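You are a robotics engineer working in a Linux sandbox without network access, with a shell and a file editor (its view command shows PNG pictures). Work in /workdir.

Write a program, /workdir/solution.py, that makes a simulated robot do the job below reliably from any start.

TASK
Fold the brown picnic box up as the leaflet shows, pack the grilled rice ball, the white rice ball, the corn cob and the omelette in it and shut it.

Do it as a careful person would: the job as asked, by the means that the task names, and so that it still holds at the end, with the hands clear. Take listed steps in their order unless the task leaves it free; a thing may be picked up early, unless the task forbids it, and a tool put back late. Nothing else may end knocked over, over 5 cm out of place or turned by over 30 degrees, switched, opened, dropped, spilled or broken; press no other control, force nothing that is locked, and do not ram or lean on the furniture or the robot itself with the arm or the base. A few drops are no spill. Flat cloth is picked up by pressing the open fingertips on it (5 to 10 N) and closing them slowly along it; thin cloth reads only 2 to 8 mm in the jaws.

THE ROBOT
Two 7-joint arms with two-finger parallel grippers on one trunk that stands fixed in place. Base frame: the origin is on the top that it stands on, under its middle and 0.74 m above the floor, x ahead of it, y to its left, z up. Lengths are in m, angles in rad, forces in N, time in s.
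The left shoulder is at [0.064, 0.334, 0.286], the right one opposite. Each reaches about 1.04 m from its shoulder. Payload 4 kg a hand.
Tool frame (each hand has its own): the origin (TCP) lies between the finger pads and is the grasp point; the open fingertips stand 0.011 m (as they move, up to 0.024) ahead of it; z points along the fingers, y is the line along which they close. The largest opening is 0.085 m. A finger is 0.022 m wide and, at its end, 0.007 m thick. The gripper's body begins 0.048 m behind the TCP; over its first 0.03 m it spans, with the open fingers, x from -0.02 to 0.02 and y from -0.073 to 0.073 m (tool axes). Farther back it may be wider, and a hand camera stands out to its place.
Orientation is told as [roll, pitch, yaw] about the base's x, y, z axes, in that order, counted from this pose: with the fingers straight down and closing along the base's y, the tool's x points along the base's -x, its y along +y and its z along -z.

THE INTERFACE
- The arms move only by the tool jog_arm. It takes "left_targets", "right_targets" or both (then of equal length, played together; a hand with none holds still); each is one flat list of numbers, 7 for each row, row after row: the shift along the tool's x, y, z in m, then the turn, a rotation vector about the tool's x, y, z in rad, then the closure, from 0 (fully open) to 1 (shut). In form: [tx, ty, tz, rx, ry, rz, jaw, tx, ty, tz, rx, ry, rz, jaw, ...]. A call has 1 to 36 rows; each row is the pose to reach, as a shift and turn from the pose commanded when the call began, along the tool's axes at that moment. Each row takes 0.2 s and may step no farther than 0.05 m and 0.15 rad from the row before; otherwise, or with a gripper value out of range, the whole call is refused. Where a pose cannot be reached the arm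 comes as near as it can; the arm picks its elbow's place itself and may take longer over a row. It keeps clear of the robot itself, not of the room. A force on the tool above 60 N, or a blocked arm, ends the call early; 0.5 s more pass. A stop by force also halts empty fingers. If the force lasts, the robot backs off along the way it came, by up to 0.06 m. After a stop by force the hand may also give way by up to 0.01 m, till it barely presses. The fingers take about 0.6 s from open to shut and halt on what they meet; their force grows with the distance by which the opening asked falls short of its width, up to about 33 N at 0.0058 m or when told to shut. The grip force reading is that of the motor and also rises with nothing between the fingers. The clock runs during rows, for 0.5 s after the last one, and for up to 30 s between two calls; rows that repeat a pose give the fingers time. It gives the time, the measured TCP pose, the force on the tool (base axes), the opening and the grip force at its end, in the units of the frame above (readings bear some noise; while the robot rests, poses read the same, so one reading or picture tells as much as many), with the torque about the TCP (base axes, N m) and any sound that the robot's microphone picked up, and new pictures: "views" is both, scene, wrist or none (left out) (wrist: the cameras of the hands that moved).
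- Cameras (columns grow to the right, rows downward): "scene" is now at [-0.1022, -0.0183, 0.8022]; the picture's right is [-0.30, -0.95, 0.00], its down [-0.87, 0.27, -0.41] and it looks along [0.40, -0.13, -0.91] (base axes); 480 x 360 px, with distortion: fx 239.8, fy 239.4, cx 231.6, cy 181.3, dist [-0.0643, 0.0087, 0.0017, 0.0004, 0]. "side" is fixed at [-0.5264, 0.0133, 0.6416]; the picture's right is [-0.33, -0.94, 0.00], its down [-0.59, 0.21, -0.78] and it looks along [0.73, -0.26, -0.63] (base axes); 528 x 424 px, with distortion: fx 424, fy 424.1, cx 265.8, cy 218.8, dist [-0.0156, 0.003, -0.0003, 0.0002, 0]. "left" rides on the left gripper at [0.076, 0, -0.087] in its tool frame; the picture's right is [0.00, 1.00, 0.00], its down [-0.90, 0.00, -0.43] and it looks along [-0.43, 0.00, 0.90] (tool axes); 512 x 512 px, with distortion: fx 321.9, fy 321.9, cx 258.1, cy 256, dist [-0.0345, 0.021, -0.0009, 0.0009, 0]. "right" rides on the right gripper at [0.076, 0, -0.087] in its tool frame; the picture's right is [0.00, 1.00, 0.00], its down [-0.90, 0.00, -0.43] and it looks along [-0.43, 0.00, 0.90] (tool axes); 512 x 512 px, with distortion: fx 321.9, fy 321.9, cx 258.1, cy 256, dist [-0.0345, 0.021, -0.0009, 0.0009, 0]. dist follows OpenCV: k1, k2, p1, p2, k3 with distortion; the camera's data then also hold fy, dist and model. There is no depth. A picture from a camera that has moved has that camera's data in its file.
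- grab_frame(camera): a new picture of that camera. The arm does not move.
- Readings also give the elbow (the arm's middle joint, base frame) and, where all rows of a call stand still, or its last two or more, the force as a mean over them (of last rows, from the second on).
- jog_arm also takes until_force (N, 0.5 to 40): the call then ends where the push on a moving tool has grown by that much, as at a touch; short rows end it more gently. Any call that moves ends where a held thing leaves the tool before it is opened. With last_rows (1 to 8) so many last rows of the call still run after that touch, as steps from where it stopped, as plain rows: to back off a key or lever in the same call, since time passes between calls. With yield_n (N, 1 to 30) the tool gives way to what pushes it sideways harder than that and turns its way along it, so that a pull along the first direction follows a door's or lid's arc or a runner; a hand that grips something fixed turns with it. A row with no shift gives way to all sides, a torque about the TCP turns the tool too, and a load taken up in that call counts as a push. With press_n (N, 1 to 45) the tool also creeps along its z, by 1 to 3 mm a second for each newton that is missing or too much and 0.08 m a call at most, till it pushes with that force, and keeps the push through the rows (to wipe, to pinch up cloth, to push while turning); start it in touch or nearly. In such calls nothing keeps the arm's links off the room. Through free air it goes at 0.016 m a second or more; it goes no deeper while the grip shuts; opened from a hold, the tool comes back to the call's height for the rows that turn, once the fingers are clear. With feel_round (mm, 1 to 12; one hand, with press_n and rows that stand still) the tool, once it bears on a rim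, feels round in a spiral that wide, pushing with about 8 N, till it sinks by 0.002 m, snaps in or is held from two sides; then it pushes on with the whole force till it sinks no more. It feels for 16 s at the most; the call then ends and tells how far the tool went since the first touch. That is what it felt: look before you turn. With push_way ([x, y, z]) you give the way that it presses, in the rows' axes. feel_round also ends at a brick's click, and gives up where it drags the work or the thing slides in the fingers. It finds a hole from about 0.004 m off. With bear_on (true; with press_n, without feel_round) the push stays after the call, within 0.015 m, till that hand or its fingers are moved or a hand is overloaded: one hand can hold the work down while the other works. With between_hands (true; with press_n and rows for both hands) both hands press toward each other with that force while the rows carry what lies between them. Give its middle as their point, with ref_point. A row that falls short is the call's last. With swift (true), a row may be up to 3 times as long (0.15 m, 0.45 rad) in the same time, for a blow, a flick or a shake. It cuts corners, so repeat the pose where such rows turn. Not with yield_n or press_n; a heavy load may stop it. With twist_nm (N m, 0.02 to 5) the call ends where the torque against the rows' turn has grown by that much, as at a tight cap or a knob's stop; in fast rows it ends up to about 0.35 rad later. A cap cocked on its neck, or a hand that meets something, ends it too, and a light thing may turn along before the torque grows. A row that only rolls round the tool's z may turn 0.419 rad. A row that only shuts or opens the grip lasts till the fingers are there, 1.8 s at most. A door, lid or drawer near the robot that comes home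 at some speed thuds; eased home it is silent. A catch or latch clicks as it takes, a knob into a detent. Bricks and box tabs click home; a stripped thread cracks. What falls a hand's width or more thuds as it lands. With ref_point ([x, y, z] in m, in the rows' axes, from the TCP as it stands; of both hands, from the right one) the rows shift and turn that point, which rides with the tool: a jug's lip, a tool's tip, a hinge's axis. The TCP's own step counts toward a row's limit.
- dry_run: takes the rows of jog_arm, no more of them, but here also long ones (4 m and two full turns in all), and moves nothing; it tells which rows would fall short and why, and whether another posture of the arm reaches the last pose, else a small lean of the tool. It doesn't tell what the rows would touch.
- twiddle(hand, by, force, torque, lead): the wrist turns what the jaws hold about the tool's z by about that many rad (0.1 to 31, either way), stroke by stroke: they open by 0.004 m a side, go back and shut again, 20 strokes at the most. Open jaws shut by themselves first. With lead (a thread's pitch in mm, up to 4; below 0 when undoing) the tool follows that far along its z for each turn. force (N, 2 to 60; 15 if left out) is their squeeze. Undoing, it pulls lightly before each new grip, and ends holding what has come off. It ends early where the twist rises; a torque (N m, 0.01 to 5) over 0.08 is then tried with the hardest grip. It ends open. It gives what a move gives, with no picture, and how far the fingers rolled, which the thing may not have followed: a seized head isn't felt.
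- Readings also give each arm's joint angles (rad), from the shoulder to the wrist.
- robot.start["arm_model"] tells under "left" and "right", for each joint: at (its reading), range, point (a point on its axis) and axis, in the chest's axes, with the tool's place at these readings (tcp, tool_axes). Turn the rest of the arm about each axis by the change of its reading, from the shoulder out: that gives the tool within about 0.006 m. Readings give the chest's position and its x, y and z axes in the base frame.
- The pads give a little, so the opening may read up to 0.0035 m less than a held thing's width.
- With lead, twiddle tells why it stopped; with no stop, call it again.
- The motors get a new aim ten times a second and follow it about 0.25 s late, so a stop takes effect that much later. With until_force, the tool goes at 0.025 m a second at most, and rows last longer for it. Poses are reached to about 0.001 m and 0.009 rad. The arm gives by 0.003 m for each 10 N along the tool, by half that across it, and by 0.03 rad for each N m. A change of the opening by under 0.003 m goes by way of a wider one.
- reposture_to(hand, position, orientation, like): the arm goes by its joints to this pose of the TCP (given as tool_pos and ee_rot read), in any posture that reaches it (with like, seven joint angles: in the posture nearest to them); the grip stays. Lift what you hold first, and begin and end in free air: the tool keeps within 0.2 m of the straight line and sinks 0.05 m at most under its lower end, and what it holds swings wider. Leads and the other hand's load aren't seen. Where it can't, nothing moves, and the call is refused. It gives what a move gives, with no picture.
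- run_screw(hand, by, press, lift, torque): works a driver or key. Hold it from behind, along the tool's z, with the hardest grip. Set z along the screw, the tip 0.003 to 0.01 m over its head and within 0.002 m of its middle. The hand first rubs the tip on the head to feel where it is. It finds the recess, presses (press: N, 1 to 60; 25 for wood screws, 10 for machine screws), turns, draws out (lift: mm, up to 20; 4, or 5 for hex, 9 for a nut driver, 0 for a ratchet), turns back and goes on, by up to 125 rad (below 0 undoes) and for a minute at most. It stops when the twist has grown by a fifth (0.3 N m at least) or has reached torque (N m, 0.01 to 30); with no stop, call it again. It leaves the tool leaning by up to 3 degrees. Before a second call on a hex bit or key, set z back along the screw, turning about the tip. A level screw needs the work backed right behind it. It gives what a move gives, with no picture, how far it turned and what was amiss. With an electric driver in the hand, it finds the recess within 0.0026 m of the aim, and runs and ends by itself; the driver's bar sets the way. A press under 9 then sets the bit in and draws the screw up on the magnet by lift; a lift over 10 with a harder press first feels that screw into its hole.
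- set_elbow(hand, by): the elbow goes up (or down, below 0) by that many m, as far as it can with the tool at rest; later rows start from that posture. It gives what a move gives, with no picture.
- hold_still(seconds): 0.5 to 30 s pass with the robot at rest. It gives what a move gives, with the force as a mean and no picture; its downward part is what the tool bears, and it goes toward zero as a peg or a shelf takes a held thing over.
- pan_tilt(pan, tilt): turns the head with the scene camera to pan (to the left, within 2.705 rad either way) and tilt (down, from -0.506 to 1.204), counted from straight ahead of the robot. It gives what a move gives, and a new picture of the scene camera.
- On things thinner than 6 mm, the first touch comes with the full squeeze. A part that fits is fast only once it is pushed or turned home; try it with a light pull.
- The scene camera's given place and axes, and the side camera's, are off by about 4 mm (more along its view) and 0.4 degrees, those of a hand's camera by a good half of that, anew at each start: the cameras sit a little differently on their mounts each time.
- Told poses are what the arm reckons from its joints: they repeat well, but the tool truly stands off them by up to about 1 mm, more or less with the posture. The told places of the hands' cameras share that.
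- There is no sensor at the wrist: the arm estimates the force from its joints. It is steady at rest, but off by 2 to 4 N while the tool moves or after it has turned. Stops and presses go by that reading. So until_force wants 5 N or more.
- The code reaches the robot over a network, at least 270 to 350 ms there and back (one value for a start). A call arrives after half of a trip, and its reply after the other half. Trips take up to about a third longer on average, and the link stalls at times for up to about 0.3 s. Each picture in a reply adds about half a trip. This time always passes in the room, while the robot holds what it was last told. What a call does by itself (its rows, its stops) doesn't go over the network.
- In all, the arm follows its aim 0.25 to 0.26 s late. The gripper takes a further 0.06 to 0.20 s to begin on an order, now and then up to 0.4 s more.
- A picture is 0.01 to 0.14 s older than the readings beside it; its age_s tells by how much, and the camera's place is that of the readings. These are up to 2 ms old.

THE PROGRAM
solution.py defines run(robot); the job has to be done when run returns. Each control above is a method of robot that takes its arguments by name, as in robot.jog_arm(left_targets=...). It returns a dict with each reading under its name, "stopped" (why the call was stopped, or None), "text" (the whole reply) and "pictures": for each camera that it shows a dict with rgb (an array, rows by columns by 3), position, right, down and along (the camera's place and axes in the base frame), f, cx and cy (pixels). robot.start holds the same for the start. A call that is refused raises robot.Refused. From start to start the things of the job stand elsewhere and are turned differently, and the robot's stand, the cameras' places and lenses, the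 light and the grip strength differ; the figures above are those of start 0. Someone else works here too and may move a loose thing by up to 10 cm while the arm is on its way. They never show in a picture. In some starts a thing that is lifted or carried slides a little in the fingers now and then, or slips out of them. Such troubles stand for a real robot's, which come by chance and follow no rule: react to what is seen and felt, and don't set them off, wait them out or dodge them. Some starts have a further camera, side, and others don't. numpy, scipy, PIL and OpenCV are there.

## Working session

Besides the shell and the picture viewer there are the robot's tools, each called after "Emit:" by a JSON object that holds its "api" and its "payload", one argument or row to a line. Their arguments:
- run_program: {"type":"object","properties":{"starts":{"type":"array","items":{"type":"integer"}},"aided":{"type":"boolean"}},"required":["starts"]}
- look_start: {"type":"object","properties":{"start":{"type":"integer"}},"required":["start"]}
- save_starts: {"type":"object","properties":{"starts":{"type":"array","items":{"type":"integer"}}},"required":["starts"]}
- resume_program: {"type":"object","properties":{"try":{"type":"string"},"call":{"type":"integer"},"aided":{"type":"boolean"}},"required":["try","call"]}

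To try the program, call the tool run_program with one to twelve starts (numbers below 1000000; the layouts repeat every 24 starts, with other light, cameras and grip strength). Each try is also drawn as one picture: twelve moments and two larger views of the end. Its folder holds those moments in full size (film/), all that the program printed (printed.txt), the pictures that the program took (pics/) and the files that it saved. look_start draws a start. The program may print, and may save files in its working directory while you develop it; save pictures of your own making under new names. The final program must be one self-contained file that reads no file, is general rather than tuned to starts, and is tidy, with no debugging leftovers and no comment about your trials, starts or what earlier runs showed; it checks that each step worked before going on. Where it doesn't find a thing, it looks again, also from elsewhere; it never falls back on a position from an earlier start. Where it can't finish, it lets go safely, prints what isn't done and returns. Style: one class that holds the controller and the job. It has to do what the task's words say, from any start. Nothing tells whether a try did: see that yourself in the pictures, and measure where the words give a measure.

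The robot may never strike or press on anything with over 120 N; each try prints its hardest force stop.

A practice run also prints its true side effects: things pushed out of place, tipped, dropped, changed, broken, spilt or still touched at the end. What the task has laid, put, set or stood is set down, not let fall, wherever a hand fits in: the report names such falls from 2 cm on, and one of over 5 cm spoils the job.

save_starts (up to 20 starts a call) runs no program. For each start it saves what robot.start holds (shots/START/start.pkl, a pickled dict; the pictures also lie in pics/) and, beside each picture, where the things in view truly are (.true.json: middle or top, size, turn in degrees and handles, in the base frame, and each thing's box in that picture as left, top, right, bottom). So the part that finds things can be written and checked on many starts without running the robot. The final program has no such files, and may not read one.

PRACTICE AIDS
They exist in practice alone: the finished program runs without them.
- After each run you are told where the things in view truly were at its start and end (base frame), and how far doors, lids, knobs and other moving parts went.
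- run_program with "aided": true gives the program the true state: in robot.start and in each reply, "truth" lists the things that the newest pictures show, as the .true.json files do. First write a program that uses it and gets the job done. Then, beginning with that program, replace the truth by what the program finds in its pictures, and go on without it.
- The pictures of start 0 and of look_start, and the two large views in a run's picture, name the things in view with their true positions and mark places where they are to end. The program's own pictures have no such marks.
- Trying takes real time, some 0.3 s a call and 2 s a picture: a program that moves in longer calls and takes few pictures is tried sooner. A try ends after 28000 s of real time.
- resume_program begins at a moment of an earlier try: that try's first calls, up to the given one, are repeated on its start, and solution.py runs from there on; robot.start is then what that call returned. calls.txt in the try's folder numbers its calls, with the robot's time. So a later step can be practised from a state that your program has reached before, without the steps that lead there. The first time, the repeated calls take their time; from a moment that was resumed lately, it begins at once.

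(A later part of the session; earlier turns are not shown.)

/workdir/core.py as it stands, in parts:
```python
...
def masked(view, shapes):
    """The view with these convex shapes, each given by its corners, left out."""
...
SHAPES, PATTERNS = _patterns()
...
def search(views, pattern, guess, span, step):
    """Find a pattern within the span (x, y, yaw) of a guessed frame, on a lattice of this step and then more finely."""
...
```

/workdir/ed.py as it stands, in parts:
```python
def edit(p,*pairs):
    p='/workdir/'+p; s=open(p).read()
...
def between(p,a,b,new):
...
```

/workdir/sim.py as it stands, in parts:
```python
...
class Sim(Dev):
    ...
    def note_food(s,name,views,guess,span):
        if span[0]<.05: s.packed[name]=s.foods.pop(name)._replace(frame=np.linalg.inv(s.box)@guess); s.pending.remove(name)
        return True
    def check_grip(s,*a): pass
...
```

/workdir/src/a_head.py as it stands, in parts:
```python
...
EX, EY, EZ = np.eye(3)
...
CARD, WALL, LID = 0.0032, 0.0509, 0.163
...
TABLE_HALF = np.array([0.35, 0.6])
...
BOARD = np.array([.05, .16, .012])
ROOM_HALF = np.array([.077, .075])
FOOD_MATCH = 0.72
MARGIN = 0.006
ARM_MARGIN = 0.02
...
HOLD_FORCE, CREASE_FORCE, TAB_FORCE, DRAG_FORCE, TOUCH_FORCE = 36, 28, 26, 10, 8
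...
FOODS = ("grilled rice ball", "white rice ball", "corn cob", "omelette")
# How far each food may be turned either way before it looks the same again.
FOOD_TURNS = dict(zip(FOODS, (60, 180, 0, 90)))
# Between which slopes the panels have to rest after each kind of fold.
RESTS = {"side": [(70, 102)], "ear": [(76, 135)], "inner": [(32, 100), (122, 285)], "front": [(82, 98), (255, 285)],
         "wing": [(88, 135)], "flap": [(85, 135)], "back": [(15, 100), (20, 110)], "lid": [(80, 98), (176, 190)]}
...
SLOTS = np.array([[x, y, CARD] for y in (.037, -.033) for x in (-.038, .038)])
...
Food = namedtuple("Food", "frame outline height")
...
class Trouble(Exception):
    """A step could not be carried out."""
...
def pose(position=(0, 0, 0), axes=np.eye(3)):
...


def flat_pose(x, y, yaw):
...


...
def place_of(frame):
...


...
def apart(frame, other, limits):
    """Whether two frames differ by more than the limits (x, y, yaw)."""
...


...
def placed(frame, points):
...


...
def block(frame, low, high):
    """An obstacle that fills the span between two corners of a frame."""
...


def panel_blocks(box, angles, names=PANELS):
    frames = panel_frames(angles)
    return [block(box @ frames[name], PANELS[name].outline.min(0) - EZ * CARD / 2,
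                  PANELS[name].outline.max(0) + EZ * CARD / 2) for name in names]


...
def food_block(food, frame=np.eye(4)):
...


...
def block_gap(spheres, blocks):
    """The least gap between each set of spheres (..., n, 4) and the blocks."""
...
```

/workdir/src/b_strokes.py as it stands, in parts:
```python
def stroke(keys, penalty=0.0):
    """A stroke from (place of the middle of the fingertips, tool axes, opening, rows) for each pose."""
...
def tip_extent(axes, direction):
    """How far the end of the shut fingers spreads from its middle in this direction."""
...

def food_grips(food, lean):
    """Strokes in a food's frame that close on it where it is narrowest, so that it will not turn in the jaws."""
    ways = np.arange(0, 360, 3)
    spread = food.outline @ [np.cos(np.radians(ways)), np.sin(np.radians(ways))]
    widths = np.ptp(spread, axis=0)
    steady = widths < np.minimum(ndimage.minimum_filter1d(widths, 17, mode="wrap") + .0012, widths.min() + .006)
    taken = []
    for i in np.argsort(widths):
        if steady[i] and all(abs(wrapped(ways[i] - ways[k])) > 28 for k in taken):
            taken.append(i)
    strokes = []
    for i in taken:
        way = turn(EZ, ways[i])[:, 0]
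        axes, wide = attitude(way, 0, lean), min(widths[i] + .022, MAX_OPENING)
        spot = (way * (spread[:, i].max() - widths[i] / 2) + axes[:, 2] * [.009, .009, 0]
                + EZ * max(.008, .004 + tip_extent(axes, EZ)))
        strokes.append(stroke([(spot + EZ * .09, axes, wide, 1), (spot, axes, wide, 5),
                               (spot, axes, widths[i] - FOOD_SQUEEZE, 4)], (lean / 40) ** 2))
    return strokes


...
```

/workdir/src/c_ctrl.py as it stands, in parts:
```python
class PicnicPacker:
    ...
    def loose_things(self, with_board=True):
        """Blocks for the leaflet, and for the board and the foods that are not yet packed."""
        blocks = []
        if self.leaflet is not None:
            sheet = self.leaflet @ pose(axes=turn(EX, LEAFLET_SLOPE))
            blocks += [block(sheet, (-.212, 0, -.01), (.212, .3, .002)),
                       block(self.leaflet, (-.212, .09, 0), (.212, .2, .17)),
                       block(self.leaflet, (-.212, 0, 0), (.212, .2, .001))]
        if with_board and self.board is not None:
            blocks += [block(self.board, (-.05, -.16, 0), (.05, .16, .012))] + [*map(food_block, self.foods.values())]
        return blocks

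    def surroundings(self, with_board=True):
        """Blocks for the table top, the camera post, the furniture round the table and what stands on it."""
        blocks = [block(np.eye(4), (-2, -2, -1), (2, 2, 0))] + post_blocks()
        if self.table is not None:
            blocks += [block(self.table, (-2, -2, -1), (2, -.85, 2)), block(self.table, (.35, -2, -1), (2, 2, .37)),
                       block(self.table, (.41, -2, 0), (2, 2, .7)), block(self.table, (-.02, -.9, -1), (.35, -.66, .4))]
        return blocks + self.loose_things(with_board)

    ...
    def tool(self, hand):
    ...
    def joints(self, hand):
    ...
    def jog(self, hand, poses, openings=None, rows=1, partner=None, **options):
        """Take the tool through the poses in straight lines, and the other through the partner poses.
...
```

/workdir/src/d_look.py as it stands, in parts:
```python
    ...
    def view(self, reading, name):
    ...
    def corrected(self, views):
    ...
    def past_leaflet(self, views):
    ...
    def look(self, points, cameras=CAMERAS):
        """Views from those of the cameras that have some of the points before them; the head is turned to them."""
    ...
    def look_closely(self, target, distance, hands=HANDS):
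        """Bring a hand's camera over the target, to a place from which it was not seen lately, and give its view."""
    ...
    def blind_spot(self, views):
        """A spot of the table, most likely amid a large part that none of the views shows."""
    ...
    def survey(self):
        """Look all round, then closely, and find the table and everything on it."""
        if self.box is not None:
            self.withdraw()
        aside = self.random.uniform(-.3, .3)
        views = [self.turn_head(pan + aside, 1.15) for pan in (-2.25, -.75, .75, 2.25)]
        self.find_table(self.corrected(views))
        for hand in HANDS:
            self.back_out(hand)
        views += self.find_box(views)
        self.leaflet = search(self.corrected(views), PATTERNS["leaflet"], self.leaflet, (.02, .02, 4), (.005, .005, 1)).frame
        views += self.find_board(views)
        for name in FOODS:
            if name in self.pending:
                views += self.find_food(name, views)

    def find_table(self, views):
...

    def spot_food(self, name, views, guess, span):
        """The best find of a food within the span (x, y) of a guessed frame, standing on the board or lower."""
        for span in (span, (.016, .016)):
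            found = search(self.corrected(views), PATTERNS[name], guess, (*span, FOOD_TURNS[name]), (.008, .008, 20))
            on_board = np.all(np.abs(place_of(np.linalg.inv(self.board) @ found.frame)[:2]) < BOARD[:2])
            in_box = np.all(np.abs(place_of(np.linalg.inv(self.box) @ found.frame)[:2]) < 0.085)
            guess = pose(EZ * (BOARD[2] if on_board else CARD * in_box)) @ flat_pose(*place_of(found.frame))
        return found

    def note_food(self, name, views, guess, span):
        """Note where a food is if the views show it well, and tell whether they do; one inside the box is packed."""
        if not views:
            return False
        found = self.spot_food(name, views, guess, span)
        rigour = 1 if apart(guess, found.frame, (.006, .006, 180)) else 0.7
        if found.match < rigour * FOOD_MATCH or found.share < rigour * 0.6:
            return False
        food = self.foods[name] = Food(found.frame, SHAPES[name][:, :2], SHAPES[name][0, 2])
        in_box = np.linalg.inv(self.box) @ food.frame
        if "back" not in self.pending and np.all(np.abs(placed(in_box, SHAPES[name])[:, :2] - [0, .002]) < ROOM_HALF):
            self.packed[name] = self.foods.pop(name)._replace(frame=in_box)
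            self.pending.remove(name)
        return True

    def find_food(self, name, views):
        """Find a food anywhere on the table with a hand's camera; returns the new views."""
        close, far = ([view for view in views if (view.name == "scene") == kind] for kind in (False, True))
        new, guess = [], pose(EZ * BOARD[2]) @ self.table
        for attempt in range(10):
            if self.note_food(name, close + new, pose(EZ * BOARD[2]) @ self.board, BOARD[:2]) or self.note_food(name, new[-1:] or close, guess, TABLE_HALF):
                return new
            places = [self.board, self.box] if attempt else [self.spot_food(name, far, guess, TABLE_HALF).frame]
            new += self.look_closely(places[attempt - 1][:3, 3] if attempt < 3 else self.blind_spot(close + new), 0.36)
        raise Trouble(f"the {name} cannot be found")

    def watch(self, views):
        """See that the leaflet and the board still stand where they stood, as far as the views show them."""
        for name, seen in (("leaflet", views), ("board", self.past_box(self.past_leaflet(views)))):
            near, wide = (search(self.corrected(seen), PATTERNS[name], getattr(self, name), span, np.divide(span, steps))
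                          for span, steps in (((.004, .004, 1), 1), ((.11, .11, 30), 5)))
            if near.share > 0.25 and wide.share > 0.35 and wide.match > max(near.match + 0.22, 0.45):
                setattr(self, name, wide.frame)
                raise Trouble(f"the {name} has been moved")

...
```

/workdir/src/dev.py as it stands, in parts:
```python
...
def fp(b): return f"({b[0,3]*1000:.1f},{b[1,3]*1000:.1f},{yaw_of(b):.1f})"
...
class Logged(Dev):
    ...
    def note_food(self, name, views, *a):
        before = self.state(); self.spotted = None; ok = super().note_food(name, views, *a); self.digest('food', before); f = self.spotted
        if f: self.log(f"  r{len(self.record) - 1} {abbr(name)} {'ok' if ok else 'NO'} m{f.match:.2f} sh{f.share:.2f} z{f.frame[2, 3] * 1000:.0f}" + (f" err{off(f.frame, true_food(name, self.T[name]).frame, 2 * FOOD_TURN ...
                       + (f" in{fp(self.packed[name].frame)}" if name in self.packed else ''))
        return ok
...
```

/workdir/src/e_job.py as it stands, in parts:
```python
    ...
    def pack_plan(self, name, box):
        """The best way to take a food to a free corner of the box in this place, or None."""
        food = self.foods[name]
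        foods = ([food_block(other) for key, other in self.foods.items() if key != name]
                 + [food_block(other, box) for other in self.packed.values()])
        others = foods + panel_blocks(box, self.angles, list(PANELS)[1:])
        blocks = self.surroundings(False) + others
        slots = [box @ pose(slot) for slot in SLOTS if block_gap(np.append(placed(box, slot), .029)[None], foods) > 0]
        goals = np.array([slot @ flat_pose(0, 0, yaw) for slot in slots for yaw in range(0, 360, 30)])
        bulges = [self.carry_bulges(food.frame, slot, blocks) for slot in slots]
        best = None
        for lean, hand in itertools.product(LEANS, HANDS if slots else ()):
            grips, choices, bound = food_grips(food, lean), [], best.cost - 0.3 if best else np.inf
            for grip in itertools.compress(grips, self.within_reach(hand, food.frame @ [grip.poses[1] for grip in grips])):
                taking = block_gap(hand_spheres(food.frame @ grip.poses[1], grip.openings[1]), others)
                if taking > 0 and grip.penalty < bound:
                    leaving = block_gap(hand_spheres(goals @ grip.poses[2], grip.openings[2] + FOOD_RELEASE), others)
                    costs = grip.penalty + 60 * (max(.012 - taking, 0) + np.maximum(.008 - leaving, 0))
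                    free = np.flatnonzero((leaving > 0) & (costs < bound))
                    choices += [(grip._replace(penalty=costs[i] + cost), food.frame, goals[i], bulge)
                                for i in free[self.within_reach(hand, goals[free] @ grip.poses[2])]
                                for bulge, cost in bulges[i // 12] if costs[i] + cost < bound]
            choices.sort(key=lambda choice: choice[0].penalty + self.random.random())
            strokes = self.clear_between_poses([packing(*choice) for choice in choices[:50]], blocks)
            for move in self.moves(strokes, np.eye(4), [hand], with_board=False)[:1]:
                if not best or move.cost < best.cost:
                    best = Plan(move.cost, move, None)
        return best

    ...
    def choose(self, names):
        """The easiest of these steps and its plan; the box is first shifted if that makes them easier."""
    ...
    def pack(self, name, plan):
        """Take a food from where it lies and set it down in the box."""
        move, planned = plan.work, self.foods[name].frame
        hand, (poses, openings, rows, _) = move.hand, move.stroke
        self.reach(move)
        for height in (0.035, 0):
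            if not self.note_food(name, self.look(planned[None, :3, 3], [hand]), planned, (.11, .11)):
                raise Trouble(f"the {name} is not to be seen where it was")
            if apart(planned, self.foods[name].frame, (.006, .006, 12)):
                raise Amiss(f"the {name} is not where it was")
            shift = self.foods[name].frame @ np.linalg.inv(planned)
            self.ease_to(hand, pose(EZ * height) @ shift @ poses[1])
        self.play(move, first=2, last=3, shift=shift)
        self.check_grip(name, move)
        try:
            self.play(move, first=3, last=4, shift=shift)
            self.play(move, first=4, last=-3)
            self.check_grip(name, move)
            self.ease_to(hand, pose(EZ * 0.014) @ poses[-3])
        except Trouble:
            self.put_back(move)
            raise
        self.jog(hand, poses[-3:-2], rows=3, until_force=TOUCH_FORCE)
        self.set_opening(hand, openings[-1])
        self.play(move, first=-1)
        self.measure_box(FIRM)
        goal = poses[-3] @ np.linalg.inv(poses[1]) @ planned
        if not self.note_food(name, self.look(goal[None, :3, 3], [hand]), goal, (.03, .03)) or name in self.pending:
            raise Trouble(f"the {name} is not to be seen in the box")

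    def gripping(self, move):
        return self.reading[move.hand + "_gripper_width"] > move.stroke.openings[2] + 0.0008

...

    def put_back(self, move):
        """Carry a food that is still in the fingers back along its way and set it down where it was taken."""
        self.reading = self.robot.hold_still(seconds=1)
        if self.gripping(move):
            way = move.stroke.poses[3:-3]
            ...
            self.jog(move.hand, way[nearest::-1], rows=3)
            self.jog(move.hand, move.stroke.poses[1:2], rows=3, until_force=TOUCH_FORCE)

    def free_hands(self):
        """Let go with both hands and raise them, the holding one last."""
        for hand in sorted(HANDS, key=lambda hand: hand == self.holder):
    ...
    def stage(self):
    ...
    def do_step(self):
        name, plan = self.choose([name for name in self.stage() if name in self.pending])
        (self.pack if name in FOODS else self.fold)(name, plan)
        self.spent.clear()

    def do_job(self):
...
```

```bash
cd /workdir && cp -r src src_063b && python3 - <<'E'
from ed import *
edit('src/a_head.py',("FOOD_MATCH = 0.72\n",""),
("FOOD_TURNS = dict(zip(FOODS, (60, 180, 0, 90)))\n","FOOD_TURNS = dict(zip(FOODS, (60, 180, 0, 90)))\nFOOD_MATCHES = dict(zip(FOODS, (0.74, 0.53, 0.6, 0.62)))\n"),
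("def panel_blocks(",'''def block_corners(frame, half):
    return placed(frame, half * list(itertools.product((-1, 1), repeat=3)))


def panel_blocks('''))
edit('src/d_look.py',('''        for name in FOODS:
            if name in self.pending:
                views += self.find_food(name, views)
''','''        self.find_foods(views)
'''))
between('src/d_look.py','    def spot_food(','    def watch(','''    def spot_food(self, name, views, guess, span):
        """The best find of a food within the span (x, y) of a guessed frame, standing on the board or lower."""
        others = [block_corners(*other) for other in self.other_foods(name, self.box)]
        views = [masked(view, others) for view in self.past_leaflet(self.corrected(views))]
        for span in (span, (.016, .016)):
            found = search(views, PATTERNS[name], guess, (*span, FOOD_TURNS[name]), (.008, .008, 20))
            on_board = np.all(np.abs(place_of(np.linalg.inv(self.board) @ found.frame)[:2]) < BOARD[:2])
            in_box = np.all(np.abs(place_of(np.linalg.inv(self.box) @ found.frame)[:2]) < 0.085)
            guess = pose(EZ * (BOARD[2] if on_board else CARD * in_box)) @ flat_pose(*place_of(found.frame))
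        return found

    def note_food(self, name, views, guess, span):
        """Note where a food is if the views show it well, and tell whether they do."""
        if not views:
            return False
        found = self.spot_food(name, views, guess, span)
        rigour = 1 if apart(guess, found.frame, (.006, .006, 180)) else 0.7
        if found.match < rigour * FOOD_MATCHES[name] or found.share < rigour * 0.75:
            return False
        self.foods[name] = Food(found.frame, SHAPES[name][:, :2], SHAPES[name][0, 2])
        return True

    def find_foods(self, views):
        """Find the foods with the hands' cameras: in the box, on the board, or wherever else they have got to."""
        close, far = ([view for view in views if (view.name == "scene") == kind] for kind in (False, True))
        believed, self.foods = self.foods, {}
        for name, food in list(self.packed.items()):
            if self.note_food(name, close, self.box @ food.frame, (.03, .03)):
                self.count_as_packed(name)
        missing = [name for name in FOODS if name in self.pending
                   and not self.note_food(name, close, pose(EZ * BOARD[2]) @ self.board, BOARD[:2])]
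        for name in missing:
            hints = [believed[name].frame if name in believed else self.board,
                     self.spot_food(name, far, self.table, TABLE_HALF).frame, self.box, self.board]
            self.hunt_food(name, [hint[:3, 3] for hint in hints], close)

    def hunt_food(self, name, hints, views):
        """Look for a food at the hinted spots and then where the views show nothing, till two looks agree."""
        for target in hints + [None] * 6:
            new = self.look_closely(self.blind_spot(views) if target is None else target, 0.36)
            views = views + new
            if self.note_food(name, new, self.table, TABLE_HALF):
                frame = self.foods.pop(name).frame
                if self.note_food(name, self.look_closely(frame[:3, 3], 0.27), frame, (.03, .03)):
                    return
        raise Trouble(f"the {name} cannot be found")

''')
edit('src/c_ctrl.py',('''    def surroundings(self''','''    def other_foods(self, name, box):
        """Blocks for all known foods but this one, with the box in the given place."""
        return ([food_block(food) for other, food in self.foods.items() if other != name]
                + [food_block(food, box) for other, food in self.packed.items() if other != name])

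    def surroundings(self'''),
("blocks += [block(self.board, (-.05, -.16, 0), (.05, .16, .012))] + [*map(food_block, self.foods.values())]",
 "blocks += [(self.board, BOARD), *map(food_block, self.foods.values())]"))
edit('src/b_strokes.py',('''def food_grips(food, lean):
    """Strokes in a food's frame that close on it where it is narrowest, so that it will not turn in the jaws."""''',
'''def food_grips(food, lean, height):
    """Strokes in a food's frame that close on it where it is narrowest, with the fingertips above this height."""'''),
("+ EZ * max(.008, .004 + tip_extent(axes, EZ)))","+ EZ * (height + max(.004, tip_extent(axes, EZ))))"))
edit('src/e_job.py',('''        food = self.foods[name]
        foods = ([food_block(other) for key, other in self.foods.items() if key != name]
                 + [food_block(other, box) for other in self.packed.values()])
''','''        food, foods = self.foods[name], self.other_foods(name, box)
        by_board = block_gap(np.append(food.frame[:3, 3], .05)[None], [(self.board, BOARD)]) < 0
        height = max(by_board * BOARD[2] - food.frame[2, 3], 0.004)
'''),("food_grips(food, lean), []","food_grips(food, lean, height), []"),
('''        if not self.note_food(name, self.look(goal[None, :3, 3], [hand]), goal, (.03, .03)) or name in self.pending:
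            raise Trouble(f"the {name} is not to be seen in the box")
''','''        self.foods[name] = self.foods[name]._replace(frame=goal)
        if not (self.note_food(name, self.look(goal[None, :3, 3], [hand]), goal, (.03, .03)) and self.in_box(name)):
            raise Trouble(f"the {name} is not to be seen in the box")
        self.count_as_packed(name)

    def in_box(self, name):
        rim = placed(np.linalg.inv(self.box) @ self.foods[name].frame, SHAPES[name])
        return np.all(np.abs(rim[:, :2] - [0, .002]) < ROOM_HALF)

    def count_as_packed(self, name):
        food = self.foods.pop(name)
        self.packed[name] = food._replace(frame=np.linalg.inv(self.box) @ food.frame)
        self.pending = [other for other in self.pending if other != name]
'''),
("            self.put_back(move)\n","            self.put_back(name, move)\n"),
('''    def put_back(self, move):
        """Carry a food that is still in the fingers back along its way and set it down where it was taken."""
''','''    def put_back(self, name, move):
        """Carry a food back along its way and set it down where it was taken, or note where it was lost."""
'''),
('''            self.jog(move.hand, move.stroke.poses[1:2], rows=3, until_force=TOUCH_FORCE)
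''','''            self.jog(move.hand, move.stroke.poses[1:2], rows=3, until_force=TOUCH_FORCE)
        else:
            self.foods[name] = self.foods[name]._replace(frame=flat_pose(*place_of(self.tool(move.hand))))
'''),
('''        name, plan = self.choose([name for name in self.stage() if name in self.pending])
        (self.pack if name in FOODS else self.fold)(name, plan)
        self.spent.clear()
''','''        names = [name for name in self.stage() if name in self.pending]
        fallen = next((name for name in names if name in FOODS and self.in_box(name)), None)
        if fallen:
            self.tidy(fallen)
        else:
            name, plan = self.choose(names)
            (self.pack if name in FOODS else self.fold)(name, plan)
        self.spent.clear()
'''),
('''    def gripping(self, move):''','''    def tidy(self, name):
        """Move a food that has slipped into the box to a corner, if it is not in one and the fingers can get at it."""
        astray = np.linalg.norm(placed(self.box, SLOTS) - self.foods[name].frame[:3, 3], axis=1).min() > 0.01
        plan = astray and self.pack_plan(name, self.box)
        if plan:
            self.pack(name, plan)
        else:
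            self.count_as_packed(name)

    def gripping(self, move):'''))
E
grep -n "spent" src/*.py
```

```text
src/c_ctrl.py:10:        self.eyes, self.spent = [], []
src/c_ctrl.py:186:        Moves like those spent since the last step was done count as worse.
src/c_ctrl.py:213:                                     for move in self.spent if move.hand == hand))
src/e_job.py:372:        self.spent.clear()
```

```bash
cd /workdir && ls runs/063_start7; grep -rn "spent" runs/063_start7/*.py src_063b/*.py 2>/dev/null | head; grep -n "def reach" -A14 src/c_ctrl.py
```

```text
calls.txt
film
film.png
log.txt
looks.pkl
pics
printed.txt
solution.py
states.pkl
trace.pkl
runs/063_start7/solution.py:945:        self.eyes, self.spent = [], []
runs/063_start7/solution.py:1107:        Moves like those spent since the last step was done count as worse.
runs/063_start7/solution.py:1134:                                     for move in self.spent if move.hand == hand))
runs/063_start7/solution.py:1908:        self.spent.clear()
src_063b/c_ctrl.py:10:        self.eyes, self.spent = [], []
src_063b/c_ctrl.py:181:        Moves like those spent since the last step was done count as worse.
src_063b/c_ctrl.py:208:                                     for move in self.spent if move.hand == hand))
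src_063b/e_job.py:345:        self.spent.clear()
397:    def reach(self, *moves):
398-        """Bring the hands to the starts of their moves; a hand without one keeps out of the way."""
399-        goals = {move.hand: move.joints[0] for move in moves}
400-        idle = OTHER[moves[0].hand]
401-        if idle not in goals and (sphere_gap(self.present_spheres(idle), moves[0].spheres) < 0.05
402-                                  or self.tool(idle)[2, 3] < 0.33):
403-            goals = {idle: self.rest_posture(idle, moves[0].spheres), **goals}
404-        for move in moves:
405-            self.set_opening(move.hand, min(move.stroke.openings[0], self.opening[move.hand]))
406-        self.travel(goals)
407-        for move in moves:
408-            self.set_opening(move.hand, move.stroke.openings[0])
409-
410-    def ease_to(self, hand, goal):
411-        """Move the hand gently to a pose on the way to which it should touch nothing."""
```

```bash
cd /workdir && python3 - <<'E'
from ed import *
edit('src/e_job.py',("max(by_board * BOARD[2] - food.frame[2, 3], 0.004)","max(by_board * BOARD[2] + 0.002 - food.frame[2, 3], 0.004)"))
edit('src/c_ctrl.py',('''        goals = {move.hand: move.joints[0] for move in moves}
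        idle''','''        self.spent += moves
        goals = {move.hand: move.joints[0] for move in moves}
        idle'''))
edit('sim.py',("        if span[0]<.05: s.packed[name]=s.foods.pop(name)._replace(frame=np.linalg.inv(s.box)@guess); s.pending.remove(name)\n",""))
edit('src/dev.py',('''                       + (f" in{fp(self.packed[name].frame)}" if name in self.packed else ''))''','''                       + (f" in{fp(np.linalg.inv(self.box) @ f.frame)}" if ok and self.in_box(name) else ''))'''))
E
./mk ea.py; export OMP_NUM_THREADS=1 OPENBLAS_NUM_THREADS=1; nproc; (timeout 570 python3 sim.py '[8]' & timeout 570 python3 sim.py '[22]' ; wait)
```

```text
1
8 > ls:l1.0 > rs:l1.5 rfe:l1.2 > lbe:l0.3 rbe:l0.5 lfe:r0.9 inne:r0.5 fron:r0.3 > flap:l0.3 rw:l1.1 > lw:l1.2 > back:l0.7 cc:r0.3 wrb:r0.5 omel:r0.5 grb:l0.8 lid:r1.1 | calls 309 t 266
22 > ls:l0.6 > rs:l1.7 rbe:l0.2 lbe:l0.4 lfe:r0.8 > rfe:r0.7 > inne:r1.0 fron:r0.4 > lw:l0.9 > flap:r0.7 > rw:l1.7 > back:l0.3 > wrb:r1.6 omel:r1.4 cc:r1.6 > grb:r2.1 > lid:l0.9 | calls 470 t 425
```

```bash
cd /workdir; df -h /workdir | tail -1
```

```text
/dev/vda        252G  4.6G   77G   6% /
```

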